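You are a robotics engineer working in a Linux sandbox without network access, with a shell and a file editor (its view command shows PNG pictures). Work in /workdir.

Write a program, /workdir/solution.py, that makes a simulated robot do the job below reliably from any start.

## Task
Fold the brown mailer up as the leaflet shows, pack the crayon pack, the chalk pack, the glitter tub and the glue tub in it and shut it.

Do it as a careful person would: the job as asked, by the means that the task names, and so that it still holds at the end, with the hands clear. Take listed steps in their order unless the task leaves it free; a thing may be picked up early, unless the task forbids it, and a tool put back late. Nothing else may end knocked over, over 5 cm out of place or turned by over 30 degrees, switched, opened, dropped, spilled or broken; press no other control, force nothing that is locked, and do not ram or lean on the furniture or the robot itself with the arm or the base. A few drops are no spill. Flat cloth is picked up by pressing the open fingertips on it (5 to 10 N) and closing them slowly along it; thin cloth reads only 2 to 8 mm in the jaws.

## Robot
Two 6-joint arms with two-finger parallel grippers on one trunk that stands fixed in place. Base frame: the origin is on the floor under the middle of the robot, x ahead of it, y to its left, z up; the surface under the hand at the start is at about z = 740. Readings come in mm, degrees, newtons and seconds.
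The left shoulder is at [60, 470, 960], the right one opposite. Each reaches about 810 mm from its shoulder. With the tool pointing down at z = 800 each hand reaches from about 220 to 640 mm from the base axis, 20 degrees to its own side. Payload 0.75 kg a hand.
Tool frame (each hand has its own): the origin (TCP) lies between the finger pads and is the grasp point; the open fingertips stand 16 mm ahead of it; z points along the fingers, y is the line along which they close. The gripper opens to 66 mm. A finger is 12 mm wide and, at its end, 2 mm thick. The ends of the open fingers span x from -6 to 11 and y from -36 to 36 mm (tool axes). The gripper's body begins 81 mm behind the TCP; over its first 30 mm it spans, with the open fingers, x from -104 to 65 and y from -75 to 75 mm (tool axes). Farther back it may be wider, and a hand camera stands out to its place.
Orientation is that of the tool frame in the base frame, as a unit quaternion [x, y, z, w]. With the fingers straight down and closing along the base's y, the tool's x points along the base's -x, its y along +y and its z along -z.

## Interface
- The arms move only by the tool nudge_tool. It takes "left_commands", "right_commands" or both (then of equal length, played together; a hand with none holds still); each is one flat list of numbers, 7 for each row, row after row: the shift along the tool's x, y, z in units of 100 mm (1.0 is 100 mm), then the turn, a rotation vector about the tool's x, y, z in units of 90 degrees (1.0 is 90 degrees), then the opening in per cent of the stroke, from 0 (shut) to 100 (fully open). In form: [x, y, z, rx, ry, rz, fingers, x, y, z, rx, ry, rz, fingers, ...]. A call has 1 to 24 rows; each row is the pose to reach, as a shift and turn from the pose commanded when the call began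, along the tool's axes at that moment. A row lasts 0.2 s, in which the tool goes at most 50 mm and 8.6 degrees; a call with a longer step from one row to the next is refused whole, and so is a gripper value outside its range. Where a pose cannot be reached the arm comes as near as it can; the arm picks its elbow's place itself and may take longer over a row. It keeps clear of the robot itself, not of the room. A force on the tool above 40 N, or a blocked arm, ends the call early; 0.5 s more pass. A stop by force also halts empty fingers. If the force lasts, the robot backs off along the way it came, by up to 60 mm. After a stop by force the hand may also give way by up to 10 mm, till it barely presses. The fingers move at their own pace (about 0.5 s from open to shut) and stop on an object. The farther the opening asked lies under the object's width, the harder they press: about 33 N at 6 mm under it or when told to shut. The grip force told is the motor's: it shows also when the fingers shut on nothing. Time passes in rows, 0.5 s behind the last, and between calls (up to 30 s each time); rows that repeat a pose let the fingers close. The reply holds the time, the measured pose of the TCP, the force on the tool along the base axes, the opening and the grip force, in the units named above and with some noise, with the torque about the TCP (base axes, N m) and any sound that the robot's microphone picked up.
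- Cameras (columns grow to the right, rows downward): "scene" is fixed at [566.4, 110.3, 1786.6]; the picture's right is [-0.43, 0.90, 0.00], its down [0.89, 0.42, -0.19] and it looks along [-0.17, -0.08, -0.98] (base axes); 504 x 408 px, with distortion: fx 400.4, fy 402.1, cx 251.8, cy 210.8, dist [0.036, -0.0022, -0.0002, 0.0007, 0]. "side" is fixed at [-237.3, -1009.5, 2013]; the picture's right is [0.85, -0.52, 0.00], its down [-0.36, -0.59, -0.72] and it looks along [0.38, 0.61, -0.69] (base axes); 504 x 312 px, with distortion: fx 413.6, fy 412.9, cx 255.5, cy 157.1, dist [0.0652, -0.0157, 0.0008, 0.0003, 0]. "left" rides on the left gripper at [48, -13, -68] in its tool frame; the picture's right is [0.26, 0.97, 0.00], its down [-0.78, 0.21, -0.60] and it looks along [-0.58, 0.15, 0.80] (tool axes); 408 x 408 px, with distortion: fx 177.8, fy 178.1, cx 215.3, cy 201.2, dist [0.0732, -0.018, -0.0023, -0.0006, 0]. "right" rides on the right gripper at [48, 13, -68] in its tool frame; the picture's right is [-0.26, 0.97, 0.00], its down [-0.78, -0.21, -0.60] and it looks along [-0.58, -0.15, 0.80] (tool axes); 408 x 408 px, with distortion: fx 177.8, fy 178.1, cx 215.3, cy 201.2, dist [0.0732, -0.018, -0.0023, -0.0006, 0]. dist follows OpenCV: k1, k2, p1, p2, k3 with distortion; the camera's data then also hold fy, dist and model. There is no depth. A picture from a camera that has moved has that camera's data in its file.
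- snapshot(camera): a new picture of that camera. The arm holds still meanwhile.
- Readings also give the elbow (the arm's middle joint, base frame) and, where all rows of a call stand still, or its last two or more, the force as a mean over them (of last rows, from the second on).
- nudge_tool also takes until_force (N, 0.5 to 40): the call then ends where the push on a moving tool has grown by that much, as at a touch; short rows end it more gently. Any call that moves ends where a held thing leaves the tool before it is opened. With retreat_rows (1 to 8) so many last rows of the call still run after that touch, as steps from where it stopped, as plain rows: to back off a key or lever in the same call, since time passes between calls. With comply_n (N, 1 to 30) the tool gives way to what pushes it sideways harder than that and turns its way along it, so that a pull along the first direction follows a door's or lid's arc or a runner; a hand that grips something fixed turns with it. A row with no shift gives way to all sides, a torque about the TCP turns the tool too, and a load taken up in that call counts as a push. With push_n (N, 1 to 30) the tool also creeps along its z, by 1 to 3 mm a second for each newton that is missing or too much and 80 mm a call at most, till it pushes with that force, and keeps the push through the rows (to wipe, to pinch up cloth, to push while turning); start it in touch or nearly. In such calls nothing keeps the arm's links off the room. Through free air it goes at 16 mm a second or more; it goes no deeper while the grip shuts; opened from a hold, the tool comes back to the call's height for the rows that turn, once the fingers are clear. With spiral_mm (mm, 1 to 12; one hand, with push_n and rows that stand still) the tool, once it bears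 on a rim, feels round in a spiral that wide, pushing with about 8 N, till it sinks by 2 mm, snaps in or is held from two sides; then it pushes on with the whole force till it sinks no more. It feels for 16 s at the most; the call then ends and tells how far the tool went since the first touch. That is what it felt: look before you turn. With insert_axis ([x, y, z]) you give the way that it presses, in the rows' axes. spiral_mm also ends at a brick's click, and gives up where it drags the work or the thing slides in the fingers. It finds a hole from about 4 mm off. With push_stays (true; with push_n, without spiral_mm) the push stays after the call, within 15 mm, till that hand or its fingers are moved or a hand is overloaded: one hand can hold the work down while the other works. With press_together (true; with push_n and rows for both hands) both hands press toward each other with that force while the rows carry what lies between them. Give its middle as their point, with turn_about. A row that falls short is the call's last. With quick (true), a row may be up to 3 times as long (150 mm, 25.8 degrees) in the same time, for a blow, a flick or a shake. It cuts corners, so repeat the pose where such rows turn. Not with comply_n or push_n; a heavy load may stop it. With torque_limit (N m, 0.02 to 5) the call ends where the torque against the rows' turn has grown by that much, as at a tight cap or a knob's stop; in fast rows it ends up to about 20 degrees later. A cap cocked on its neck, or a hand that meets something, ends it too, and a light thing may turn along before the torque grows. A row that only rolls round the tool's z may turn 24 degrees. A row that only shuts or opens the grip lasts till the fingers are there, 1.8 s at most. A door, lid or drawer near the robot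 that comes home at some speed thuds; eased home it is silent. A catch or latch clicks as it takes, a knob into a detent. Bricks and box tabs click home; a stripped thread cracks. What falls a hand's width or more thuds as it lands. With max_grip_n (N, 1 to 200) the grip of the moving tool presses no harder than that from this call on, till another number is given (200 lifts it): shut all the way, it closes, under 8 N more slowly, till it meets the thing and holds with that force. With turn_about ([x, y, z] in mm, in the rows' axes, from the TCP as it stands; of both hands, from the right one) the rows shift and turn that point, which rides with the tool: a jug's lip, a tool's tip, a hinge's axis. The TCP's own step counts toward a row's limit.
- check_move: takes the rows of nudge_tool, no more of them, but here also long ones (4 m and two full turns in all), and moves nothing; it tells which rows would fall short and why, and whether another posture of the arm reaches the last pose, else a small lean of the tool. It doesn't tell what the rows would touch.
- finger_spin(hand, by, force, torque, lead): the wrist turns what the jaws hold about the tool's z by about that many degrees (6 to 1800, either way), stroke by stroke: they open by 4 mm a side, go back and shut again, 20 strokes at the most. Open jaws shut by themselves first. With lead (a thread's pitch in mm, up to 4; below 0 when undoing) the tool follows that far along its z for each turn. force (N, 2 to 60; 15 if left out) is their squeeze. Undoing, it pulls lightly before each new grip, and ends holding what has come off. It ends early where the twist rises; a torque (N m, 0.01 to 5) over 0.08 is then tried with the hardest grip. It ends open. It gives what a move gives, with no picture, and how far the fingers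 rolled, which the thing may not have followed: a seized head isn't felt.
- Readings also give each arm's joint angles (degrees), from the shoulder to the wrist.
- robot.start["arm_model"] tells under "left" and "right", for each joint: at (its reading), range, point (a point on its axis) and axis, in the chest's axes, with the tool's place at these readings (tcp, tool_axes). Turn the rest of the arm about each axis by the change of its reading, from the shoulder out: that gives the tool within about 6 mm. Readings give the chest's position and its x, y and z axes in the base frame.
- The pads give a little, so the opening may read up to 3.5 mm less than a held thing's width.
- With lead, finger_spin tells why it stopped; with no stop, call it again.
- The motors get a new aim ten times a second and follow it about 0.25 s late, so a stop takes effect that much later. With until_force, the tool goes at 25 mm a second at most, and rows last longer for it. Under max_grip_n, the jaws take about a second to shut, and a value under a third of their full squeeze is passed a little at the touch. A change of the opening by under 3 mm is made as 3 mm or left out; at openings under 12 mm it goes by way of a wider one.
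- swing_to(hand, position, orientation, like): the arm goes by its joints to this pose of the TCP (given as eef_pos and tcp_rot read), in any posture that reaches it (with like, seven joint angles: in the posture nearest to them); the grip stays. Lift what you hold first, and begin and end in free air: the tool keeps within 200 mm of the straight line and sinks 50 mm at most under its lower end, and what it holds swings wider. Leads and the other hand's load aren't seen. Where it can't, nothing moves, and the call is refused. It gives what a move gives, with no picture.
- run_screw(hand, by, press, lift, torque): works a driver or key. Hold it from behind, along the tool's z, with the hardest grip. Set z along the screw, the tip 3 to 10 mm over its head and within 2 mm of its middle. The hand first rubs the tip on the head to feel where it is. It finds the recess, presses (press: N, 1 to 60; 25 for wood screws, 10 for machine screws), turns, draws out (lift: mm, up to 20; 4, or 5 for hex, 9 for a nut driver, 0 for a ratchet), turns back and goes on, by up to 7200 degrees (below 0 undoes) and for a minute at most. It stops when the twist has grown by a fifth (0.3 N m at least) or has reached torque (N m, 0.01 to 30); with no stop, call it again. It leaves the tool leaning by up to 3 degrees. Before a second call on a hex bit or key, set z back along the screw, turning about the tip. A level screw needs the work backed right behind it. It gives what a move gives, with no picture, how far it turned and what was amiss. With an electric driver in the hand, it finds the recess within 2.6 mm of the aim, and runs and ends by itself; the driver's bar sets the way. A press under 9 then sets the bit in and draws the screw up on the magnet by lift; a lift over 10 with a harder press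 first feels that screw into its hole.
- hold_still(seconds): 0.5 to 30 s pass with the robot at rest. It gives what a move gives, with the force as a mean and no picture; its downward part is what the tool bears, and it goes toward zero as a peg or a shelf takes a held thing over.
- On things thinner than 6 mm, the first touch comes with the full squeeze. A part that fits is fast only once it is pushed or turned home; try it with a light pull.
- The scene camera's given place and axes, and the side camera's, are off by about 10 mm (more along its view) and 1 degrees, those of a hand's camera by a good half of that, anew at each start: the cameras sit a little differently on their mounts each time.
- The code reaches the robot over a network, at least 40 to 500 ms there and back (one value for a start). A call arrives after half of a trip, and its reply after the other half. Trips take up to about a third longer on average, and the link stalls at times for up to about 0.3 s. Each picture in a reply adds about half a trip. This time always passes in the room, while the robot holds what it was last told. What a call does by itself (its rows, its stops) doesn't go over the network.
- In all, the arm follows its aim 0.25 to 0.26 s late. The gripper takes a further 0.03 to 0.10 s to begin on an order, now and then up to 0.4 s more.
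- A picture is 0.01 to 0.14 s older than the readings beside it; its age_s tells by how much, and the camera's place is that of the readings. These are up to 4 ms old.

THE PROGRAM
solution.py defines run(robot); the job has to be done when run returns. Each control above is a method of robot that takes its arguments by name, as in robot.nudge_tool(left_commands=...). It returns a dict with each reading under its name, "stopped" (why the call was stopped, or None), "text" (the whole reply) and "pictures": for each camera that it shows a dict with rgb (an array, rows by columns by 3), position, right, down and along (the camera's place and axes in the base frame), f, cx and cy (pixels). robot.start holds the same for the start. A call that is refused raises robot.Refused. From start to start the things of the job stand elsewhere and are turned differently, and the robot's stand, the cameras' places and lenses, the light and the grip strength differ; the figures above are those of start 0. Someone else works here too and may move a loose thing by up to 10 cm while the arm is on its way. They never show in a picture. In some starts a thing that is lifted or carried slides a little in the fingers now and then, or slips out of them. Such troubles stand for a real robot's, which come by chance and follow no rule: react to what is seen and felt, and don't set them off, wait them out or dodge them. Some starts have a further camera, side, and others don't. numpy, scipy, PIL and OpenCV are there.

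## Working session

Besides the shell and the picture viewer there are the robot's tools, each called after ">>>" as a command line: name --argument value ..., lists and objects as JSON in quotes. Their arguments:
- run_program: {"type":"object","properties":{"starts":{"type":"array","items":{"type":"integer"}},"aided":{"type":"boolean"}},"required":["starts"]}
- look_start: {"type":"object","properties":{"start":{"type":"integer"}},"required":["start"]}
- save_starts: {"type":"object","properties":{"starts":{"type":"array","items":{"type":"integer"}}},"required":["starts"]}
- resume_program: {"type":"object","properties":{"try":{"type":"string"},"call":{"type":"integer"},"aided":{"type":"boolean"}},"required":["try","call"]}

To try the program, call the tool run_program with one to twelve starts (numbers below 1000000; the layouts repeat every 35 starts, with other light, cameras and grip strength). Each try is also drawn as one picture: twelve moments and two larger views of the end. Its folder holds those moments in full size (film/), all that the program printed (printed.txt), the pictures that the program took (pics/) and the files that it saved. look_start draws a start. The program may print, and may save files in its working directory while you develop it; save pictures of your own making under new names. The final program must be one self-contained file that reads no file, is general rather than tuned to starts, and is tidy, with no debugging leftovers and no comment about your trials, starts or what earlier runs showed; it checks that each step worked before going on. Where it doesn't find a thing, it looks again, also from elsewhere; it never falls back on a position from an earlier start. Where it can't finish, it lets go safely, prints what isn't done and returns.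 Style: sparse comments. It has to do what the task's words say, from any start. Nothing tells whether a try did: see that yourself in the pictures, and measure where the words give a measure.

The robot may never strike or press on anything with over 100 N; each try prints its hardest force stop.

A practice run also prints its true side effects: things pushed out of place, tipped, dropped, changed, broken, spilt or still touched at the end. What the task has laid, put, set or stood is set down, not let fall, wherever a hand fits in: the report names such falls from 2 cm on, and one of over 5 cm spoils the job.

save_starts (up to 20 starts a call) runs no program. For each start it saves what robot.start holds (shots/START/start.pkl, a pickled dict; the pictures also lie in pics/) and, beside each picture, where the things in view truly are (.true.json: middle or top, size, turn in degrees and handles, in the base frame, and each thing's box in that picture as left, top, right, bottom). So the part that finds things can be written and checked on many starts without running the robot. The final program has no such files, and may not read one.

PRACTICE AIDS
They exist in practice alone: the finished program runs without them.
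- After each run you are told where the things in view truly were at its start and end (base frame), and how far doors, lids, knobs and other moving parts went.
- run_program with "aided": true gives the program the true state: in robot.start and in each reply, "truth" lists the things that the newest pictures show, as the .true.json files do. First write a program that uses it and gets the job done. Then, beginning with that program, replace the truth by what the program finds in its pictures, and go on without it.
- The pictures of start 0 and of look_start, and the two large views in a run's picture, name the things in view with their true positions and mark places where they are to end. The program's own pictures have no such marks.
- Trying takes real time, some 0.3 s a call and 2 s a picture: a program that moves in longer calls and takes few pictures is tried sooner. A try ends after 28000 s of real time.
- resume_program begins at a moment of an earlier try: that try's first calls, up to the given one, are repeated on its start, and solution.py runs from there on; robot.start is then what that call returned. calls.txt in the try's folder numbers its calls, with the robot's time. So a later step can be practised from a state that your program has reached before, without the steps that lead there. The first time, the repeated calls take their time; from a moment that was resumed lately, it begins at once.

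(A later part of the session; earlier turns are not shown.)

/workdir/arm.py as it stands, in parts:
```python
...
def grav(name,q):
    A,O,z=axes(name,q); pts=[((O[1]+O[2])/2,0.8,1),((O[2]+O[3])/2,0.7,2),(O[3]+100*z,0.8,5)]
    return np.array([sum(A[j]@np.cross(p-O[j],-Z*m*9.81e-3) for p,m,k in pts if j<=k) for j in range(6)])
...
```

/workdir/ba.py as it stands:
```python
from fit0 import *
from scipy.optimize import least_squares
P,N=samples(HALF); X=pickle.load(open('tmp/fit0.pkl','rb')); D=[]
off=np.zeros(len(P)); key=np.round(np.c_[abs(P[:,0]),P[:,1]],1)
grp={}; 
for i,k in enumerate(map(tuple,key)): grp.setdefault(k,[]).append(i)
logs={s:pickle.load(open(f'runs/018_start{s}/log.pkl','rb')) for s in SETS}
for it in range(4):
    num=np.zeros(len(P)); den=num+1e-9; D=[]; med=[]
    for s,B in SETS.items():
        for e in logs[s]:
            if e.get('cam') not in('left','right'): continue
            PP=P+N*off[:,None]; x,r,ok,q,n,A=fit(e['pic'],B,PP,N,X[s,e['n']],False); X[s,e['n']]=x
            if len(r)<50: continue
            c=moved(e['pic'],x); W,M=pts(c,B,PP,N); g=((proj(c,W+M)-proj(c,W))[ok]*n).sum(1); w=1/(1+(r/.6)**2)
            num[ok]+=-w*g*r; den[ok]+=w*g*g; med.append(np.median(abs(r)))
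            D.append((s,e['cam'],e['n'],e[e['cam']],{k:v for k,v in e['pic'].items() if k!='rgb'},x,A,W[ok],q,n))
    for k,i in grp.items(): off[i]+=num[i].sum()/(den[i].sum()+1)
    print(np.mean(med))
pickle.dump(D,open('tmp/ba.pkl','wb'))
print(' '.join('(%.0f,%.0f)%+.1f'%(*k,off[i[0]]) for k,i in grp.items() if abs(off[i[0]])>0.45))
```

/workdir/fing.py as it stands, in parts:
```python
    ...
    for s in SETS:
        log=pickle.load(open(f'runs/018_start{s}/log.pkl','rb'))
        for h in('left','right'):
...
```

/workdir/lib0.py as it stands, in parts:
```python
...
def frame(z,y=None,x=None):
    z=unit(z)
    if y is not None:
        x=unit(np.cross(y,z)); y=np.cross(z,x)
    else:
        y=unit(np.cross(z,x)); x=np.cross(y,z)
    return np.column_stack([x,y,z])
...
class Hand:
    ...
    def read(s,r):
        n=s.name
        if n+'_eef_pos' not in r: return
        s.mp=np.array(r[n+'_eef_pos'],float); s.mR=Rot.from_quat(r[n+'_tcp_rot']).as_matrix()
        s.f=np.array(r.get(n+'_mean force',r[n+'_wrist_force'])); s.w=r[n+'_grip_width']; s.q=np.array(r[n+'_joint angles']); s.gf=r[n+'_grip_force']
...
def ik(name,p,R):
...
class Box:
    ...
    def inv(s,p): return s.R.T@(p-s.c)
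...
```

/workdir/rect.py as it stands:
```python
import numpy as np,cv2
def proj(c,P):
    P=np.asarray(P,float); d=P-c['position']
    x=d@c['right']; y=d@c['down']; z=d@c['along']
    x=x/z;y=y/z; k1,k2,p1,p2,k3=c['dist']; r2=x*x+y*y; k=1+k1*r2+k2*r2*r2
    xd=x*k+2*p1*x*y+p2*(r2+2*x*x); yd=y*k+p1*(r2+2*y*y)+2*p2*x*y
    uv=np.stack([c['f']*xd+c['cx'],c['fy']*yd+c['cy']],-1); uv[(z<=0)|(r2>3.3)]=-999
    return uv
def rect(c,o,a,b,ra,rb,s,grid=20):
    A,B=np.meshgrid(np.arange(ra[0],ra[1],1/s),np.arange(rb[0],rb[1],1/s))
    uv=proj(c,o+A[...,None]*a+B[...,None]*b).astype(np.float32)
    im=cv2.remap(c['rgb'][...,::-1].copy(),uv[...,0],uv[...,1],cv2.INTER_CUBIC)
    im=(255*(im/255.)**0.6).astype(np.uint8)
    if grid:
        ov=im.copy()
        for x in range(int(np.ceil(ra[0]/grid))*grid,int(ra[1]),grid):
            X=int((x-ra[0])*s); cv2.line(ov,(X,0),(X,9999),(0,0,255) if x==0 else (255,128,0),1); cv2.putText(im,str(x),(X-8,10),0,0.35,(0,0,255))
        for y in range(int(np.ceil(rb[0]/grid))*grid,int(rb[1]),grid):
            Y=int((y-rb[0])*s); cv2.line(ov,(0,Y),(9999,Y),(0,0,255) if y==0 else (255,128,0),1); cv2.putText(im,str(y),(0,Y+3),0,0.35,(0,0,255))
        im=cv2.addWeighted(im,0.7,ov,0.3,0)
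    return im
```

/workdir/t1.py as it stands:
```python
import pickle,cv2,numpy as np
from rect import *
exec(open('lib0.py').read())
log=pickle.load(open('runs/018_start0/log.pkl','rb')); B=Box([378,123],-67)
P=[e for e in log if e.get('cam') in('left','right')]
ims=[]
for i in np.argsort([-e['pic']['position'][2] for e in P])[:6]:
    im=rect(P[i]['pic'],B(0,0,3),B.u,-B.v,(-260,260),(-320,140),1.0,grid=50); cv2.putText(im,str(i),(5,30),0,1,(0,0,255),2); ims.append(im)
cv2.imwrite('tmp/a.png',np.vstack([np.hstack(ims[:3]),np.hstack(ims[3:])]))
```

```bash
cd /workdir
cat > lag.py <<'E'
import sys,glob,pickle
exec(open('lib0.py').read())
exec(open('arm.py').read().split('def axes')[1].split('def build')[0].join(['def axes','']))
np.set_printoptions(precision=2,suppress=True,linewidth=170)
for run in ('018_start0','018_start18','018_start31'):
  log=pickle.load(open(f'runs/{run}/log.pkl','rb'))
  for h in('left','right'):
    S=[];Y=[];G=[]; s=np.zeros(6); qp=None
    for e in log:
        if 'rows' not in e or h not in e['rows']: continue
        for r in e['rows'][h]:
            q=ik(h,r[0],r[1])
            if q is None: continue
            if qp is not None: s=np.clip(s+(q-qp)/[.4,.8,.6,.4,.4,.4],-1,1)
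            qp=q
        rows=e['rows'][h]
        if len(rows)<3 or np.abs(rows[-1][0]-rows[-3][0]).max()>1e-6: continue
        p,R,g,mp,mR,q,f,w=e[h]; S.append(s.copy()); Y.append(ik(h,mp,mR)-ik(h,p,R)); G.append(grav(h,q[[0,1,3,4,5,6]]))
    S,Y,G=map(np.array,(S,Y,G)); print(run,h,len(S))
    for j in range(6):
        m=abs(Y[:,j])<3; A=np.c_[S[:,j],G[:,j],1+0*S[:,j],S[:,j]*abs(G[:,j])][m]; c=np.linalg.solve(A.T@A+np.diag([0,.01,.1,.5]),A.T@Y[m,j])
        print('   j',j,c,'rms %.2f -> %.2f'%(Y[m,j].std(),(Y[m,j]-A@c).std()),'G %.1f..%.1f'%(G[:,j].min(),G[:,j].max()), (Y[:,j]*1)[:12] if run.endswith('0') and h=='left' else '',S[:12,j].round().astype(int) if run.endswith('0') and h=='left' else '')
E
python3 lag.py
```

```text
018_start0 left 19
   j 0 [ 0.01  0.   -0.14  0.  ] rms 0.22 -> 0.22 G 0.0..0.0 [-0.66 -0.41 -0.54 -0.07 -0.29  0.12 -0.    0.19  0.09  0.06 -0.19  0.13] [-1  1 -1  1  1 -1 -1 -1  1 -1  1  0]
   j 1 [-0.51  0.08 -0.37 -0.03] rms 0.59 -> 0.14 G 2.1..8.2 [ 0.34 -0.08 -0.63 -0.59 -0.31  0.8   0.84 -0.46 -0.23  0.85 -0.7   0.67] [-1  1  1  1  0 -1 -1  1  1 -1  1 -1]
   j 2 [-2.22 -0.1   0.34  0.68] rms 0.42 -> 0.33 G 2.3..3.4 [ 0.62 -0.81 -0.33  0.28 -0.7   0.55  0.4  -0.6   0.24 -0.26 -0.52 -0.09] [ 1 -1  1 -1  1 -1 -1  1 -1  1  1  1]
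   j 3 [ 0.07 -0.19  0.39 -0.04] rms 0.62 -> 0.61 G -0.2..0.4 [0.99 0.31 2.76 0.3  0.89 0.18 0.29 0.35 0.03 0.27 0.15 0.17] [ 0  1  1 -1 -1  1  1  1 -1  1 -1 -1]
   j 4 [-0.05  0.56  0.12 -0.38] rms 0.34 -> 0.29 G -0.4..0.3 [-0.14  0.78  0.59  0.    0.27 -0.2  -0.08  0.44 -0.34 -0.16  0.32 -0.3 ] [ 1  1 -1  1 -1  1  1 -1  1  1 -1  1]
   j 5 [ 0.05 -0.   -0.26  0.  ] rms 0.68 -> 0.68 G -0.0..0.0 [-0.75 -0.52 -2.74  0.36 -0.88  0.2   0.14  0.11  0.03 -0.05 -0.21  0.28] [-1  1 -1 -1  1 -1 -1 -1  1  1  1  0]
018_start0 right 20
   j 0 [0.   0.   0.01 0.  ] rms 0.10 -> 0.10 G 0.0..0.0  
   j 1 [-1.01  0.17 -0.59  0.04] rms 0.61 -> 0.29 G 2.2..9.0  
   j 2 [-0.93 -0.11  0.04  0.14] rms 0.66 -> 0.50 G 2.9..3.8  
   j 3 [ 0.01  1.18 -0.1  -0.02] rms 0.32 -> 0.28 G -0.3..0.2  
   j 4 [-0.04 -0.95  0.69  0.19] rms 0.35 -> 0.29 G -0.1..0.5  
   j 5 [-0.13 -0.    0.08 -0.  ] rms 0.31 -> 0.28 G -0.0..0.0  
018_start18 left 19
   j 0 [-0.02  0.   -0.02  0.  ] rms 0.19 -> 0.18 G 0.0..0.0  
   j 1 [-1.12 -0.01  0.24  0.07] rms 0.64 -> 0.19 G 2.2..8.6  
   j 2 [-1.01  0.1  -0.24  0.21] rms 0.41 -> 0.26 G 2.3..3.3  
   j 3 [-0.19 -0.23  0.43  0.15] rms 0.25 -> 0.21 G -0.4..0.1  
   j 4 [-0.13 -0.28  0.08 -0.13] rms 0.26 -> 0.22 G -0.4..0.4  
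   j 5 [-0.09 -0.   -0.16 -0.  ] rms 0.32 -> 0.31 G -0.0..0.0  
018_start18 right 17
   j 0 [-0.08  0.    0.02  0.  ] rms 0.15 -> 0.12 G 0.0..0.0  
   j 1 [-1.55  0.33 -1.59  0.09] rms 0.68 -> 0.25 G 2.2..8.9  
   j 2 [-3.35 -0.14  0.14  0.92] rms 0.74 -> 0.68 G 3.2..3.6  
   j 3 [-0.09  0.34 -0.57 -0.05] rms 0.37 -> 0.35 G -0.2..0.2  
   j 4 [-0.09 -0.39  0.33  0.26] rms 0.45 -> 0.43 G -0.1..0.4  
   j 5 [-0.05  0.    0.25  0.  ] rms 0.23 -> 0.23 G -0.0..0.0  
018_start31 left 20
   j 0 [-0.03  0.   -0.11  0.  ] rms 0.16 -> 0.16 G 0.0..0.0  
   j 1 [-0.53  0.07 -0.28 -0.02] rms 0.46 -> 0.16 G 2.2..7.7  
   j 2 [-1.16  0.1  -0.27  0.31] rms 0.28 -> 0.17 G 2.5..3.5  
   j 3 [-0.24 -1.01  0.02 -0.1 ] rms 0.37 -> 0.35 G -0.4..0.2  
   j 4 [-0.15  0.12  0.08  0.05] rms 0.21 -> 0.15 G -0.3..0.2  
   j 5 [-0.08  0.   -0.1  -0.  ] rms 0.38 -> 0.37 G -0.0..0.0  Traceback (most recent call last):
  File "/workdir/lag.py", line 18, in <module>
    p,R,g,mp,mR,q,f,w=e[h]; S.append(s.copy()); Y.append(ik(h,mp,mR)-ik(h,p,R)); G.append(grav(h,q[[0,1,3,4,5,6]]))
                                                         ~~~~~~~~~~~^~~~~~~~~~
TypeError: unsupported operand type(s) for -: 'NoneType' and 'float'
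```

```bash
cd /workdir && python3 - <<'E'
import pickle,numpy as np
for s in (0,5,17,33):
    st=pickle.load(open(f'shots/{s}/start.pkl','rb')); m=st['arm_model']
    print(s,st['chest position'],st['chest axes'],[k for k in st if k not in('text','pictures')][:30] if s==0 else '')
    if s in(0,33): print(str(m['left'])[:1500])
P=np.array([pickle.load(open(f'shots/{s}/start.pkl','rb'))['pictures']['scene']['position'] for s in range(35)]); print(P.min(0),P.max(0))
E
cat runs/018_start0/calls.txt | head -8; ls -la --time-style=full-iso runs/018_start0 | head; ls -la --time-style=full-iso solution.py
```

```text
0 [0.0, -0.1, 959.9] [[1.0, 0.0, 0.0], [0.0, 1.0, 0.0], [0.0, 0.0, 1.0]] ['stopped', 'clock', 'left_eef_pos', 'left_tcp_rot', 'left_wrist_force', 'left_wrist_torque', 'left_grip_width', 'left_grip_force', 'left_joint angles', 'left_elbow', 'right_eef_pos', 'right_tcp_rot', 'right_wrist_force', 'right_wrist_torque', 'right_grip_width', 'right_grip_force', 'right_joint angles', 'right_elbow', 'chest position', 'chest axes', 'arm_model']
{'at': [54.55, 28.49, 0.0, 61.67, 0.01, 90.86, 54.23], 'range': [[-175.0, 175.0], [-104.0, 70.0], [0.0, 0.0], [2.0, 178.0], [-175.0, 175.0], [-105.0, 126.0], [-175.0, 175.0]], 'point': [[60.0, 470.0, -48.1], [60.0, 470.0, 0.0], [60.0, 470.0, 0.0], [173.4, 310.8, 235.3], [289.4, 147.9, 234.7], [347.4, 66.4, 234.4], [346.3, 67.9, 129.7]], 'axis': [[0.0, 0.0, -1.0], [0.8146, 0.5801, 0.0], [0.0, 0.0, 0.0], [0.8146, 0.5801, 0.0], [-0.5801, 0.8146, 0.0028], [0.8146, 0.5801, -0.0002], [0.0105, -0.0144, 0.9998]], 'slides': [False, False, False, False, False, False, False], 'tcp': [345.4, 69.3, 34.7], 'tool_axes': [[-0.9999, 0.0047, 0.0098], [0.0049, 0.9999, 0.0143], [-0.0097, 0.0144, -0.9999]]}
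5 [-0.0, -0.1, 960.0] [[1.0, 0.0004, 0.0], [-0.0004, 1.0, 0.0], [0.0, 0.0, 1.0]] 
17 [0.1, 0.0, 959.8] [[1.0, 0.0, 0.0], [0.0, 1.0, 0.0], [0.0, 0.0, 1.0]] 
33 [0.1, -0.1, 960.0] [[1.0, 0.0, 0.0], [0.0, 1.0, 0.0], [0.0, 0.0, 1.0]] 
{'at': [23.41, -9.55, 0.0, 100.62, 0.08, 89.76, 23.31], 'range': [[-175.0, 175.0], [-104.0, 70.0], [0.0, 0.0], [2.0, 178.0], [-175.0, 175.0], [-105.0, 126.0], [-175.0, 175.0]], 'point': [[60.0, 470.0, -48.0], [60.0, 470.0, 0.0], [60.0, 470.0, 0.0], [68.2, 466.4, 305.7], [251.7, 387.0, 302.0], [343.5, 347.3, 300.1], [342.0, 347.7, 195.4]], 'axis': [[0.0, 0.0, -1.0], [0.3973, 0.9177, 0.0], [0.0, 0.0, 0.0], [0.3973, 0.9177, 0.0], [-0.9175, 0.3973, 0.0187], [0.3973, 0.9177, -0.0014], [0.0139, -0.0044, 0.9999]], 'slides': [False, False, False, False, False, False, False], 'tcp': [340.8, 348.2, 100.4], 'tool_axes': [[-0.9999, 0.001, 0.0131], [0.0011, 1.0, 0.0044], [-0.0131, 0.0044, -0.9999]]}
[  23.4 -206.1 1687.8] [ 621.4  474.8 2152.8]
1 5.1 s nudge_tool
2 5.5 s snapshot
3 10.4 s nudge_tool
4 10.8 s snapshot
5 14.1 s nudge_tool
6 14.4 s snapshot
7 19.9 s nudge_tool
8 20.3 s snapshot
total 21072
drwxr-xr-x  4 agent agent     4096 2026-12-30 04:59:39.287301178 +0000 .
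drwxr-xr-x 22 agent agent     4096 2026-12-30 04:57:10.575307856 +0000 ..
-rw-r--r--  1 agent agent     1866 1970-01-01 00:00:00.000000000 +0000 calls.txt
drwxr-xr-x  2 agent agent     4096 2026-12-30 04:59:39.279301178 +0000 film
-rw-r--r--  1 agent agent  1056394 1970-01-01 00:00:00.000000000 +0000 film.png
-rw-r--r--  1 agent agent 20487204 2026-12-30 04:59:30.875301556 +0000 log.pkl
drwxr-xr-x  2 agent agent     4096 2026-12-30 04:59:30.800265313 +0000 pics
-rw-r--r--  1 agent agent        0 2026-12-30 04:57:10.705929137 +0000 printed.txt
-rw-r--r--  1 agent agent     8888 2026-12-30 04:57:10.422866035 +0000 solution.py
-rw-r--r-- 1 agent agent 8888 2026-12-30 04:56:53.968275344 +0000 solution.py
```

```bash
cd /workdir && mkdir -p old src && mv fit0.py ba.py arm.py fing.py lag.py t1.py old/ && cat > src/core.py <<'E'
"""Fold a roll-end mailer, pack four things from the tray into it and shut it.

Lengths are in mm and angles in degrees. The mailer's frame has u to its right,
v from its front wall toward the lid and w up.
"""
import cv2
import numpy as np
from scipy.ndimage import map_coordinates
from scipy.spatial.transform import Rotation

TABLE = 740.0
UP = np.array([0.0, 0.0, 1.0])
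DOWN = np.diag([-1.0, 1.0, -1.0])
UPPER_ARM, FOREARM, HAND = 305.9, 300.0, 199.7
JOINT_LOW = np.array([-170, -100, 8, -170, 6, -171])
JOINT_HIGH = np.array([170, 68.5, 174, 170, 124, 171])
FRICTION_LAG = np.array([0.1, 0.62, 0.4, 0.1, 0.1, 0.1])


class Failed(Exception):
    pass


# ---------------------------------------------------------------- geometry

def unit(v):
    v = np.asarray(v, float)
    return v / np.linalg.norm(v)


def sin(a):
    return np.sin(np.radians(a))


def cos(a):
    return np.cos(np.radians(a))


def heading(v):
    return np.degrees(np.arctan2(v[1], v[0]))


def wrap(a, period=360):
    return (a + period / 2) % period - period / 2


def spin(vector):
    return cv2.Rodrigues(np.radians(np.asarray(vector, float)))[0]


def rot(axis, angle):
    return spin(unit(axis) * angle)


def turn_between(a, b):
    return Rotation.from_matrix(b @ a.T).as_rotvec(degrees=True)


def tool_axes(along, closing):
    z = unit(along)
    x = unit(np.cross(closing, z))
    return np.column_stack([x, np.cross(z, x), z])


def fingertip(side=0, width=0.0):
    """The end of one finger's pad (side +-1), or the point between both, in the tool frame."""
    return np.array([4.3, side * width / 2, 16.0])


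def put(local, point, axes):
    """The tool pose that brings a point of the tool frame to a point of the room."""
    return np.asarray(point, float) - axes @ local, axes


# ---------------------------------------------------------------- arms

class Arm:
    """One arm. Poses are true ones: the calibration and the joints' lag are allowed for here."""

    def __init__(self, name, reply):
        self.name = name
        self.sign = -1 if name == "left" else 1
        self.shoulder = np.array([60.0, -470.0 * self.sign, 960.0])
        self.cal = np.zeros(12)
        self.mount = np.zeros(6)
        self.lag = np.column_stack([FRICTION_LAG, np.zeros(6)])
        self.lag_cov = np.array([np.diag([0.25 * b, 0.3]) ** 2 for b in FRICTION_LAG])
        self.drag = np.zeros(6)
        self.opening = 100.0
        self.read(reply)
        self.restart()

    def read(self, reply):
        get = lambda key: np.array(reply[f"{self.name}_{key}"], float)
        self.q = get("joint angles")[[0, 1, 3, 4, 5, 6]]
        self.reading = get("eef_pos"), Rotation.from_quat(get("tcp_rot")).as_matrix()
        self.force = get("wrist_force")
        self.width = float(get("grip_width"))
        self.squeeze = float(get("grip_force"))

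    def restart(self):
        self.sent, self.aim = self.reading, self.pose
        self.drag[:] = 0
        self.lag[:, 1] = 0
        self.lag_cov[:, 1, 1] += 0.25

    @property
    def pose(self):
        return self.correct(self.q, *self.reading, self.cal)

    def tip(self, side=0):
        p, axes = self.pose
        return p + axes @ fingertip(side, self.width)

    def forward(self, q):
        out = np.array([cos(q[0]), self.sign * sin(q[0]), 0])
        upper = out * sin(q[1] + 11.3) + UP * cos(q[1] + 11.3)
        fore = out * sin(q[1] + q[2]) + UP * cos(q[1] + q[2])
        pitch = spin(self.sign * fore * q[3]) @ [-out[1], out[0], 0]
        z = spin(pitch * q[4]) @ fore
        y = spin(self.sign * z * q[5]) @ pitch
        return self.shoulder + UPPER_ARM * upper + FOREARM * fore + HAND * z, tool_axes(z, y)

    def inverse(self, p, axes):
        z = axes[:, 2]
        d = p - HAND * z - self.shoulder
        span = np.linalg.norm(d)
        if not 60 < span < 603:
            return None
        corner = lambda a, b: np.degrees(np.arccos((a * a + span * span - b * b) / (2 * a * span)))
        swept = lambda a, b, about: np.degrees(np.arctan2(np.cross(a, b) @ about, a @ b))
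        out = unit([d[0], d[1], 0])
        slope = np.degrees(np.arccos(d[2] / span))
        upper, lower = slope - corner(UPPER_ARM, FOREARM) - 11.3, slope + corner(FOREARM, UPPER_ARM)
        fore = out * sin(lower) + UP * cos(lower)
        pitch = unit(np.cross(fore, z))
        return np.array([self.sign * heading(d), upper, lower - upper,
                         swept(np.cross(UP, out), pitch, self.sign * fore), swept(fore, z, pitch),
                         swept(pitch, axes[:, 1], self.sign * z)])

    def correct(self, q, p, axes, cal):
        """Where a frame on the hand truly is, given where the motors read it."""
        (p0, a0), (p1, a1), base = self.forward(q), self.forward(q + cal[:6]), spin(cal[9:])
        change = a1 @ a0.T
        return self.shoulder + cal[6:9] + base @ (p1 + change @ (p - p0) - self.shoulder), base @ change @ axes

    def solve(self, p, axes, margin=0):
        base = spin(-self.cal[9:])
        q = self.inverse(self.shoulder + base @ (p - self.shoulder - self.cal[6:9]), base @ axes)
        if q is None:
            return None
        q -= self.cal[:6]
        return q if np.all((q > JOINT_LOW + margin) & (q < JOINT_HIGH - margin)) else None

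    def commands(self, rows):
        """The poses to command, each led by the joints' friction lag, so that the hand follows the rows."""
        last, drag, out = self.solve(*self.aim, margin=-5), self.drag, []
        for p, axes, opening in rows:
            q = self.solve(p, axes, margin=-1.5)
            if q is None:
                raise Failed(f"the {self.name} hand cannot reach {np.round(p)}")
            if last is not None:
                drag = np.clip(drag + (q - last) / 0.15, -1, 1)
            last = q
            out.append((*self.forward(q + self.lag[:, 0] * drag - self.lag[:, 1]), opening, drag))
        return out

    def learn_lag(self, travel):
        sent, reached = self.inverse(*self.sent), self.inverse(*self.reading)
        if sent is None or reached is None or np.abs(reached - sent).max() > 3:
            return
        for j, error in enumerate(reached - sent):
            cov, h = self.lag_cov[j], np.array([-self.drag[j], 1.0])
            cov[1, 1] += (0.05 + min(0.3, 0.0015 * travel)) ** 2
            gain = cov @ h / (h @ cov @ h + 0.1 ** 2)
            self.lag[j] += gain * (error - h @ self.lag[j])
            cov -= np.outer(gain, h @ cov)

    def polar(self, p, axes):
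        d = p - HAND * axes[:, 2] - self.shoulder
        local = rot(UP, -heading(d)) @ axes
        across = np.cross(-UP, local[:, 2])
        size = max(np.linalg.norm(across), 1e-9)
        lean = across / size * np.degrees(np.arctan2(size, -local[2, 2]))
        twist = heading((spin(-lean) @ local @ DOWN)[:, 0])
        return np.array([heading(d), np.hypot(d[0], d[1]), p[2], lean[0], lean[1], twist])

    def unpolar(self, c):
        axes = rot(UP, c[0]) @ spin([c[3], c[4], 0]) @ rot(UP, c[5]) @ DOWN
        rise, radius = c[2] - HAND * axes[2, 2] - self.shoulder[2], c[1]
        while True:
            p = self.shoulder + rot(UP, c[0]) @ [radius, 0, rise] + HAND * axes[:, 2]
            if radius < c[1] - 60 or self.solve(p, axes) is not None:
                return p, axes
            radius -= 3

    def route(self, goal, height=0, opening=None):
        """Waypoints up to a height, round the shoulder and down to the goal."""
        start, end = self.polar(*self.aim), self.polar(*goal)
        above = [np.r_[c[:2], max(c[2], height), c[3:]] for c in (start, end)]
        way = []
        for a, b in ((start, above[0]), above, (above[1], end)):
            shift = np.linalg.norm(self.unpolar(b)[0] - self.unpolar(a)[0])
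            swing = abs(b[0] + b[5] - a[0] - a[5]) + np.linalg.norm(b[3:5] - a[3:5])
            n = int(np.ceil(max(shift / 36, swing / 7) - 0.01))
            way += [(*self.unpolar(a + (b - a) * i / n), opening) for i in range(1, n + 1)]
        return way[:-1] + [(*goal, opening)]


def subdivide(start, way, step, turn):
    p, axes, opening = start
    rows = []
    for p1, axes1, *grip in way:
        opening = grip[0] if grip and grip[0] is not None else opening
        swing = turn_between(axes, axes1)
        n = max(1, int(np.ceil(max(np.linalg.norm(p1 - p) / step, np.linalg.norm(swing) / turn))))
        rows += [(p + (p1 - p) * i / n, spin(swing * i / n) @ axes, opening) for i in range(1, n + 1)]
        p, axes = p1, axes1
    return rows


class Rig:
    def __init__(self, robot):
        self.robot = robot
        self.left, self.right = Arm("left", robot.start), Arm("right", robot.start)
        self.arms = self.left, self.right

    def nudge(self, **arguments):
        reply = self.robot.nudge_tool(**arguments)
        for arm in self.arms:
            arm.read(reply)
        return reply

    def snapshot(self, camera):
        return self.robot.snapshot(camera=camera)["pictures"][camera]

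    def move(self, ways, step=42, turn=8, hold=1, free=False, **options):
        """Play waypoints (position, axes[, opening]) for one arm or both. Returns False on a force stop."""
        rows = {arm: subdivide((*arm.aim, arm.opening), way, step, turn) for arm, way in ways.items()}
        orders = {arm: self.within_limits(arm, rows[arm]) for arm in rows}
        count = max(map(len, orders.values())) + hold
        for order in orders.values():
            order += order[-1:] * (count - len(order))
        origin = {arm: arm.aim[0] for arm in rows}
        size = int(np.ceil(count / np.ceil(count / 24)))
        for first in range(0, count, size):
            batch = {arm: order[first:first + size] for arm, order in orders.items()}
            reply = self.nudge(**{f"{arm.name}_commands": self.encode(arm, batch[arm]) for arm in batch}, **options)
            for arm, order in batch.items():
                arm.sent, arm.opening, arm.drag, arm.aim = order[-1][:2], *order[-1][2:]
            if reply["stopped"] or "approached as far as" in reply["text"]:
                for arm in batch:
                    arm.restart()
                return False
        if free:
            for arm in rows:
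                arm.learn_lag(np.linalg.norm(arm.aim[0] - origin[arm]))
        return True

    @staticmethod
    def within_limits(arm, rows):
        last, out = (*arm.sent, arm.opening), []
        for row, (p, axes, opening, drag) in zip(rows, arm.commands(rows)):
            out += [(*piece, drag, row[:2]) for piece in subdivide(last, [(p, axes, opening)], 49, 8.5)]
            last = p, axes, opening
        return out

    @staticmethod
    def encode(arm, order):
        p0, axes0 = arm.sent
        return [float(x) for p, axes, opening, *_ in order
                for x in (*axes0.T @ (p - p0) / 100, *axes0.T @ turn_between(axes0, axes) / 90, opening)]

    def travel(self, goals, height=0, opening=None):
        ways = {arm: arm.route(goal, height, opening) for arm, goal in goals.items()}
        if not self.move(ways, hold=3, free=True):
            raise Failed("a hand was stopped on its way")

    def shift(self, arm, by, opening=None, **options):
        return self.move({arm: [(arm.aim[0] + by, arm.aim[1], opening)]}, **options)

    def grip(self, arm, opening, rows=4, **options):
        return self.move({arm: [(*arm.aim, opening)]}, hold=rows, **options)
E
cat > src/see.py <<'E'


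# ---------------------------------------------------------------- the mailer's shape

def mirrored(half):
    return half + [(-u, v) for u, v in half[::-1]]


def cut_panels():
    """name: (parent, a point on the crease, the flat panel's way out from it, convex outline)"""
    tuck = [(86.3, 244.3), (86.3, 279), (81, 292.5), (67, 298.7)]
    panels = {
        "floor": (None, (0, 0), (0, 1), mirrored([(103.3, -62.5), (103.3, 62.5)])),
        "front": ("floor", (0, -61.5), (0, -1), mirrored([(100, -124), (100, -61.5)])),
        "back": ("floor", (0, 61.5), (0, 1), mirrored([(100, 61.5), (100, 124.6)])),
        "lid": ("back", (0, 124.6), (0, 1), mirrored([(92, 124.6), (92, 244.3)])),
        "tuck": ("lid", (0, 244.3), (0, 1), mirrored(tuck)),
    }
    ear = [(100, 65), (155.5, 65), (155.5, 106), (131, 119.7), (100, 122)]
    wing = [(92, 126.5), (103, 130), (115, 136.5), (133, 158), (144.3, 178), (144.3, 217.3), (92, 235.3)]
    for s in (1, -1):
        for name, parent, u, outline in (
                ("outer", "floor", 103.3, [(103.3, -62.7), (166.3, -62.7), (166.3, 62.7), (103.3, 62.7)]),
                ("top", ("outer", s), 166.3, [(166.3, -58.5), (173.1, -58.4), (173.1, 58.4), (166.3, 58.5)]),
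                ("inner", ("top", s), 173.1, [(173.1, -58.4), (232.3, -55.8), (232.3, 55.8), (173.1, 58.4)]),
                ("front ear", "front", 100, [(a, -b) for a, b in ear[::-1]]),
                ("back ear", "back", 100, ear),
                ("wing", "lid", 92, wing)):
            panels[name, s] = parent, (s * u, 0), (s, 0), [(s * a, b) for a, b in outline[::s]]
    return panels


PANELS = cut_panels()
NAMES = list(PANELS)
HALF_THICK = 1.5


def panel_sides(outline):
    a = np.array(outline, float)
    along = np.roll(a, -1, 0) - a
    length = np.linalg.norm(along, axis=1)
    along /= length[:, None]
    return a, along, np.column_stack([along[:, 1], -along[:, 0]]), length


SIDES = [panel_sides(PANELS[name][3]) for name in NAMES]


def edge_samples(spacing=6):
    """Rows of panel, u, v, outward u, outward v, and whether the edge is a slot's."""
    rows = []
    for index, (name, sides) in enumerate(zip(NAMES, SIDES)):
        for corner, along, out, length in zip(*sides):
            n = int((length - 3) / spacing)
            for t in (np.arange(n) + 0.5) / max(n, 1) * (length - 3) + 1.5:
                u, v = corner + along * t
                notch = name == "front" and abs(u) < 13 and v < -120
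                tab = abs(u) > 232 and 20 < abs(v) < 46
                if not notch and not tab:
                    rows.append((index, u, v, *out, 0))
    rows += [(0, s * u, t * v, s * d, 0, 1) for s in (1, -1) for t in (1, -1)
             for u, d in ((92.7, 1), (97.3, -1)) for v in (24, 30, 36, 42)]
    return np.array(rows)


SAMPLES = edge_samples()


class Mailer:
    def __init__(self, x, y, yaw, angles=None):
        self.x, self.y, self.yaw = x, y, yaw
        self.angles = dict(angles or dict.fromkeys(NAMES, 0.0))
        self.axes = rot(UP, yaw)
        self.u, self.v = self.axes[:, 0], self.axes[:, 1]

    def __call__(self, u, v, w=0.0):
        return np.array([self.x, self.y, TABLE]) + self.axes @ [u, v, w]

    def local(self, point):
        return (np.asarray(point) - self(0, 0)) @ self.axes

    def changed(self, delta, hinges=()):
        angles = dict(self.angles)
        for name, change in zip(hinges, delta[3:]):
            angles[name] += change
        return Mailer(self.x + delta[0], self.y + delta[1], self.yaw + delta[2], angles)

    def frames(self):
        """For each panel, the turn and shift from the flat blank's (u, v, 0) to the room."""
        out = {None: (self.axes, self(0, 0, HALF_THICK))}
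        for name, (parent, (u, v), (du, dv), _) in PANELS.items():
            axes, origin = out[parent]
            fold, pivot = spin(np.array([dv, -du, 0]) * self.angles[name]), np.array([u, v, 0.0])
            out[name] = axes @ fold, origin + axes @ (pivot - fold @ pivot)
        return np.array([out[n][0] for n in NAMES]), np.array([out[n][1] for n in NAMES])

    def point(self, name, u, v, w=0.0):
        axes, origins = self.frames()
        return origins[NAMES.index(name)] + axes[NAMES.index(name)] @ [u, v, w]

    def hits(self, eye, points):
        """How far along each ray (1 at its point) each panel is met; inf where it is missed."""
        out = []
        for axes, origin, (corner, _, normal, _) in zip(*self.frames(), SIDES):
            start, ray = (eye - origin) @ axes, (points - eye) @ axes
            t = -start[2] / np.where(np.abs(ray[:, 2]) < 1e-6, 1e-6, ray[:, 2])
            spot = start[:2] + t[:, None] * ray[:, :2]
            inside = (spot @ normal.T - (corner * normal).sum(1) < 0.5).all(1)
            out.append(np.where(inside & (t > 0), t, np.inf))
        return np.array(out).T


# ---------------------------------------------------------------- pictures

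def sample(image, pixels):
    return map_coordinates(image, [pixels[..., 1], pixels[..., 0]], order=1, mode="nearest")


def dot(a, b):
    return (a * b).sum(-1)


class View:
    def __init__(self, picture, arm=None):
        self.picture, self.arm, self.rgb = picture, arm, picture["rgb"]
        self.given = np.array(picture["position"]), np.column_stack([picture[k] for k in ("right", "down", "along")])
        if arm:
            self.q, self.tool = arm.q.copy(), arm.reading
        smooth = cv2.GaussianBlur(self.rgb.astype(np.float32), (0, 0), 0.7)
        self.warmth = np.log((smooth[..., 0] + 8) / (smooth[..., 2] + 8))
        self.light = smooth.mean(2)
        self.pose = self.given

    def placed(self, mount, cal=None):
        """The camera's true pose, for an error of its mount and a calibration of its arm."""
        p, axes = self.given
        if not self.arm:
            return p + mount[:3], spin(mount[3:]) @ axes
        tool = self.tool[1]
        return self.arm.correct(self.q, p + tool @ mount[:3], spin(tool @ mount[3:]) @ axes, cal)

    def project(self, points, pose=None):
        p, axes = pose or self.pose
        local = (points - p) @ axes
        depth = np.maximum(local[..., 2], 1e-3)
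        x, y = np.clip(local[..., 0] / depth, -2, 2), np.clip(local[..., 1] / depth, -2, 2)
        c = self.picture
        k1, k2, p1, p2 = c.get("dist", np.zeros(4))[:4]
        r2 = np.minimum(x * x + y * y, 3.5)
        k = 1 + k1 * r2 + k2 * r2 * r2
        return np.stack([c["f"] * (x * k + 2 * p1 * x * y + p2 * (r2 + 2 * x * x)) + c["cx"],
                         c.get("fy", c["f"]) * (y * k + 2 * p2 * x * y + p1 * (r2 + 2 * y * y)) + c["cy"]], -1)

    def holds(self, pixels, border=3):
        return ((pixels > border) & (pixels < np.array(self.rgb.shape[1::-1]) - 1 - border)).all(-1)

    def from_above(self, image, corner, size, scale, height):
        """An image resampled on a level plane; rows run along x and columns along y."""
        x, y = np.meshgrid(*(c + scale * np.arange(n) for c, n in zip(corner, size)), indexing="ij")
        pixels = self.project(np.stack([x, y, np.full_like(x, height)], -1)).astype(np.float32)
        return cv2.remap(image, pixels[..., 0], pixels[..., 1], cv2.INTER_LINEAR)

    def card_or_table(self):
        """+1 for card, -1 for the bare table and 0 for anything dark."""
        bright = self.light > 0.38 * np.percentile(self.light, 90)
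        counts, edges = np.histogram(self.warmth[bright], 24, (-0.35, 0.25))
        table = edges[np.convolve(counts, [1, 2, 1], "same").argmax()]
        return (np.clip((self.warmth - table - 0.27) / 0.12, -1, 1) * bright).astype(np.float32)


def peaks(strength, offsets, floor):
    """For each row, the place of the highest peak to a fraction of a step, and whether it counts."""
    rows, best = np.arange(len(strength)), strength.argmax(1)
    top = strength[rows, best]
    near = (best[:, None] + np.arange(-3, 4)).clip(0, len(offsets) - 1)
    weight = np.maximum(strength[rows[:, None], near] - 0.5 * top[:, None], 0) + 1e-9
    return dot(weight, offsets[near]) / weight.sum(1), (top > floor) & (best > 0) & (best < len(offsets) - 1)


def image_normals(view, pose, points, tangents):
    pixels = view.project(points, pose)
    along = view.project(points + 0.2 * tangents, pose) - pixels
    return pixels, along[:, ::-1] * [-1, 1] / (np.linalg.norm(along, axis=1, keepdims=True) + 1e-9)


class Outline:
    """The card's edges against the table or the room, as found near where a view should show them."""

    def __init__(self, view, mailer, reach):
        eye = view.pose[0]
        index = SAMPLES[:, 0].astype(int)
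        axes, origins = (a[index] for a in mailer.frames())
        local = np.column_stack([SAMPLES[:, 1:3], np.zeros(len(index))])
        middle = origins + np.einsum("nij,nj->ni", axes, local)
        out, face = np.einsum("nij,nj->ni", axes[:, :, :2], SAMPLES[:, 3:5]), axes[:, :, 2]
        tangent, distance = np.cross(face, out), np.linalg.norm(middle - eye, axis=1)
        across = np.cross(tangent, middle - eye)
        across *= (np.sign(dot(across, out)) / np.linalg.norm(across, axis=1))[:, None]
        local[:, 2] = np.where(dot(across, face) > 0, 1, -1) * np.where(dot(face, eye - middle) * dot(across, face) > 0, 1.5, 0.8)
        points = middle + face * local[:, 2:]
        pixels, normals = image_normals(view, view.pose, points, tangent)
        normals *= np.sign(dot(normals, view.project(points + across) - pixels))[:, None]
        beside = mailer.hits(eye, points + across * (0.8 + 2.5 * distance / view.picture["f"])[:, None])
        slot = SAMPLES[:, 5] > 0
        beside[slot, 0] = np.inf
        self.expected = (np.isinf(beside).all(1) & view.holds(pixels) & (dot(across, out) > 0.12)
                         & ~(slot & (distance > 2 * view.picture["f"])))
        offsets = np.arange(-reach - 3, reach + 3.1, 0.5)
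        line = pixels[self.expected, None] + normals[self.expected, None] * offsets[:, None]
        warmth, light = sample(view.warmth, line), sample(view.light, line)
        clear = (light[:, 12:] > np.maximum(0.7 * light[:, :-12], 40)) & (warmth[:, :-12] - warmth[:, 12:] > 0.16)
        strength = (warmth[:, 4:-8] - warmth[:, 8:-4]) * cv2.dilate(clear.astype(np.uint8), np.ones((1, 5)))
        found, good = peaks(strength * (1 - 0.3 * (offsets[6:-6] / reach) ** 2), offsets[6:-6], 0.08)
        keep = np.flatnonzero(self.expected)[good]
        self.view, self.index, self.local, self.normals = view, index[keep], local[keep], normals[keep]
        self.pixels = pixels[keep] + self.normals * found[good, None]

    def misfit(self, frames, pose):
        points = frames[1][self.index] + np.einsum("nij,nj->ni", frames[0][self.index], self.local)
        return dot(self.view.project(points, pose) - self.pixels, self.normals)


def adjust(misfit, x, spread, scale, rounds=3, noise=0.7):
    """Robust least squares with a prior about zero. Returns the parameters and their deviations."""
    for _ in range(rounds):
        error = misfit(x)
        slope = np.column_stack([(misfit(x + 0.02 * e) - error) / 0.02 for e in np.eye(len(x))])
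        weight = 1 / (1 + (error / scale) ** 2) / noise ** 2
        normal = slope.T @ (slope * weight[:, None]) + np.diag(spread ** -2.0)
        x = x - np.linalg.solve(normal, slope.T @ (weight * error) + x / spread ** 2)
    return x, np.sqrt(np.diag(np.linalg.inv(normal)))


def match_blank(view, yaws, middle, reach, scale=4.0):
    """The flat blank's best place in a view, and the share of its pattern that agrees."""
    half = 100
    steps = half + int(reach / scale)
    corner = np.array(middle[:2]) - steps * scale
    seen = view.from_above(view.card_or_table(), corner, (2 * steps + 1,) * 2, scale, TABLE + 3)
    best = -1, None
    for yaw in yaws:
        shape = np.zeros((2 * half + 1,) * 2, np.uint8)
        for corners, *_ in SIDES:
            spots = corners @ rot(UP, yaw)[:2, :2].T / scale + half
            cv2.fillConvexPoly(shape, np.round(spots[:, ::-1] * 16).astype(np.int32), 1, shift=4)
        ring = np.ones((11, 11))
        pattern = cv2.erode(shape, ring) * -0.6 + 2.0 * shape - cv2.dilate(shape, ring)
        score = cv2.matchTemplate(seen, pattern.astype(np.float32), cv2.TM_CCORR) / np.abs(pattern).sum()
        i, j = np.unravel_index(score.argmax(), score.shape)
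        if score[i, j] > best[0]:
            best = score[i, j], Mailer(*(corner + scale * (np.array([i, j]) + half)), yaw)
    return best[::-1]


def finger_edges(width):
    """Points and directions along the fingers' outlines, in the tool frame."""
    points, tangents = [], []
    for a, b, n in (((16.5, 17.9, -20), (9.7, 3.2, 13.8), 14), ((7.5, 0.05, 16.3), (1, 0.05, 15.8), 5),
                    ((-1.66, 0.34, 12.95), (-23, 6.3, -45), 16)):
        points.append(np.linspace(a, b, n) + [0, width / 2, 0])
        tangents.append(np.tile(unit(np.subtract(b, a)), (n, 1)))
    points, tangents = np.vstack(points), np.vstack(tangents)
    return np.vstack([points, points * [1, -1, 1]]), np.vstack([tangents, tangents * [-1, 1, -1]])


def find_mount(views, width):
    """How a hand camera sits on its gripper, from the open fingers in its pictures."""
    view, light = views[0], np.mean([v.light for v in views], 0)
    (p, axes), (eye, look) = view.tool, view.given
    pose = lambda m: (axes.T @ (eye - p) + m[:3], spin(m[3:]) @ axes.T @ look)
    points, tangents = finger_edges(width)
    normals = image_normals(view, pose(np.zeros(6)), points, tangents)[1]
    shifts = np.stack(np.meshgrid(*[np.arange(-20, 20.1, 2)] * 3), -1).reshape(-1, 1, 3)
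    pixels = view.project(points - shifts, pose(np.zeros(6)))
    contrast = np.clip(sample(light, pixels + 3 * normals) - sample(light, pixels - 3 * normals), -50, 50)
    inside = view.holds(pixels)
    mount = np.r_[shifts[(dot(contrast, inside) / (inside.sum(1) + 15)).argmax(), 0], 0, 0, 0]
    for reach in (10, 6, 3):
        pixels, normals = image_normals(view, pose(mount), points, tangents)
        offsets = np.arange(-reach - 1, reach + 1.1, 0.5)
        profile = sample(light, pixels[:, None] + normals[:, None] * offsets[:, None])
        found, good = peaks(profile[:, 4:] - profile[:, :-4], offsets[2:-2], 12)
        good &= view.holds(pixels)
        misfit = lambda m: (dot(view.project(points, pose(m)) - pixels, normals) - found)[good]
        mount = adjust(misfit, mount, np.array([7, 7, 7, 0.5, 0.5, 0.5]), reach / 4, noise=0.4)[0]
    if (np.abs(misfit(mount)) < 1).sum() < 35:
        raise Failed("a hand camera does not show its fingers")
    return mount


ARM_SPREAD = np.array([1, 1, 1, 2.5, 2.5, 3.5, 4, 4, 2, 0.4, 0.4, 0.1])
SCENE_SPREAD = np.array([10, 10, 15, 1, 1, 1.0])


def calibrate(arms, scene, views, blank):
    """Fit both arms' errors, the scene camera's and the blank's place to pictures of the flat blank."""
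    for arm in arms:
        arm.mount = find_mount([v for v in views if v.arm is arm], arm.width)
    mounts = {arm: arm.mount for arm in arms}
    spread = np.r_[40, 40, 5, SCENE_SPREAD, np.tile(np.r_[ARM_SPREAD, 0.3, 0.3, 0.3, 0.3, 0.3, 0.3], 2)]
    part = {arm: slice(9 + 18 * i, 27 + 18 * i) for i, arm in enumerate(arms)}

    def placed(view, x):
        if not view.arm:
            return view.placed(x[3:9])
        return view.placed(mounts[view.arm] + x[part[view.arm]][12:], x[part[view.arm]][:12])

    def misfit(x):
        frames = blank.changed(x).frames()
        return np.concatenate([o.misfit(frames, placed(o.view, x)) for o in outlines])

    x, outlines = np.zeros(len(spread)), []
    for view in [scene] + views:
        view.pose = placed(view, x)
        outlines.append(lock_on(view, blank.changed(x)))
        x = adjust(misfit, x, spread, 6 if len(outlines) < 7 else 3, rounds=2)[0]
    for reach in (5, 3):
        for view in [scene] + views:
            view.pose = placed(view, x)
        outlines = [Outline(view, blank.changed(x), reach) for view in [scene] + views]
        x = adjust(misfit, x, spread, 0.7)[0]
    frames = blank.changed(x).frames()
    for arm in arms:
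        agree = [(np.abs(o.misfit(frames, placed(o.view, x))) < 1).sum() for o in outlines if o.view.arm is arm]
        if sum(n > 40 for n in agree) < 3:
            raise Failed(f"the {arm.name} hand's pictures do not agree on the blank")
        arm.cal, arm.mount = x[part[arm]][:12], mounts[arm] + x[part[arm]][12:]
    return x[3:9], blank.changed(x)


def lock_on(view, blank):
    """The flat blank's edges in a view whose pose is only roughly known."""
    found = match_blank(view, blank.yaw + np.arange(-9, 10, 3), blank(0, 0), 60)[0]
    back = blank.axes @ found.axes.T
    p, axes = blank(0, 0) + back @ (view.pose[0] - found(0, 0)), back @ view.pose[1]
    pose = lambda m: (p + m[:3], spin(m[3:]) @ axes)
    m, frames = np.zeros(6), blank.frames()
    for reach in (10, 7, 5, 3):
        view.pose = pose(m)
        outline = Outline(view, blank, reach)
        m = adjust(lambda m: outline.misfit(frames, pose(m)), m, np.array([10, 10, 10, 2.5, 2.5, 2.5]), reach / 4)[0]
    return outline
E
cat > t2.py <<'E'
import pickle,time
exec(open('src/core.py').read()+open('src/see.py').read())
np.set_printoptions(precision=2,suppress=True,linewidth=170)
for s,tr in {0:(378,123,-67),18:(313,92,-65),31:(300,162,-91)}.items():
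    st=pickle.load(open(f'shots/{s}/start.pkl','rb')); arms=[Arm(n,st) for n in('left','right')]
    log=pickle.load(open(f'runs/018_start{s}/log.pkl','rb')); t0=time.time()
    scene=View([e for e in log if e.get('cam')=='scene'][0]['pic'])
    blank,sc=match_blank(scene,np.arange(-180,180,4),(350,150),400); print(blank.x,blank.y,blank.yaw,sc,time.time()-t0)
    V={}
    for a in arms:
        V[a]=[]
        for e in [e for e in log if e.get('cam')==a.name][:-3]:
            a.q=e[a.name][5][[0,1,3,4,5,6]]; a.reading=e[a.name][3:5]; V[a].append(View(e['pic'],a))
    views=[v for pair in zip(V[arms[0]][:5],V[arms[1]][:5]) for v in pair]
    m,blank=calibrate(arms,scene,views,blank); print(m,blank.x,blank.y,blank.yaw,tr,time.time()-t0)
    for a in arms:
        print(a.cal,a.mount); out=[]
        for v in V[a][6:]:
            v.pose=v.placed(a.mount,a.cal); x=np.zeros(3)
            for r in(6,3):
                o=Outline(v,blank.changed(x),r); x,sd=adjust(lambda x:o.misfit(blank.changed(x).frames(),v.pose),x,np.array([5,5,2.]),1)
            c=blank.local(v.pose[0]); c[2]=0
            out.append(np.linalg.norm(blank.changed(x)(*c)-blank(*c)))
        print('  held-out err',np.array(out))
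E
python3 t2.py
```

```text
370.0 138.0 -68 0.8676028797121872 0.4266359806060791
[13.93  0.29 -7.67 -0.96  0.15 -1.35] 383.9381267969339 120.3676689755335 -67.39179136976546 (378, 123, -67) 4.0521767139434814
[ 0.06  1.   -0.51  0.28 -2.47  0.26 -2.44 -2.67  1.89  0.03 -0.3  -0.  ] [-8.08  1.96  8.79  0.31 -0.7  -0.15]
  held-out err [0.26 2.39 1.7  0.31 0.84 0.77 2.8  1.48 0.91 1.47]
[ 0.4   0.36 -0.01 -2.24 -0.61 -0.16  0.07  2.83 -0.01  0.33 -0.25  0.  ] [ 5.08  3.2  -5.9   0.23  0.63 -0.22]
  held-out err [0.54 3.71 2.42 0.72 0.95 0.86 2.75 0.63 0.56 1.13]
298.0 102.0 -64 0.800837011205373 0.418942928314209
[ 3.03 -1.25  0.05 -0.14 -0.57 -1.07] 315.0373256250514 92.62371175524422 -64.59032008954657 (313, 92, -65) 3.983015298843384
[-1.28  0.58 -0.55  2.55  0.66 -1.08 -0.46 -0.91 -0.52 -0.57  0.12  0.01] [ 0.01  1.72 -8.21 -0.47 -0.56  0.07]
  held-out err [0.89 0.5  2.77 1.2  1.14 1.3  0.78 0.24 0.56 1.38]
[-0.03  0.31 -0.05  0.44 -0.57 -4.14 -0.2   1.21  2.14  0.24  0.01 -0.  ] [-3.06  1.93  6.43 -0.08 -0.69 -0.81]
  held-out err [0.73 0.3  0.16 0.55 0.56 0.44 0.25 0.62 0.25 0.49]
298.0 158.0 -92 0.8040276525797265 0.42969822883605957
[ 5.85  2.25  6.14  0.2   0.06 -0.81] 302.28688661310395 159.36633151875213 -92.05601618438111 (300, 162, -91) 4.0600669384002686
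[ 0.89  1.6  -0.15 -1.6  -2.13  6.54 -2.57 -2.5   1.68 -0.58 -0.82 -0.01] [-6.02  1.08  6.37 -0.06 -0.   -0.48]
  held-out err [1.67 0.89 0.2  1.61 0.97 1.01 0.15 0.9  0.83 2.28]
[-0.13  0.24 -0.46 -1.24  1.89  1.09  1.58  2.19  0.31  0.03  0.27 -0.  ] [ 3.48  9.4  -1.5  -0.71 -0.31  0.14]
  held-out err [0.49 0.29 0.75 0.86 0.51 0.88 0.66 1.72 0.9  2.97]
```

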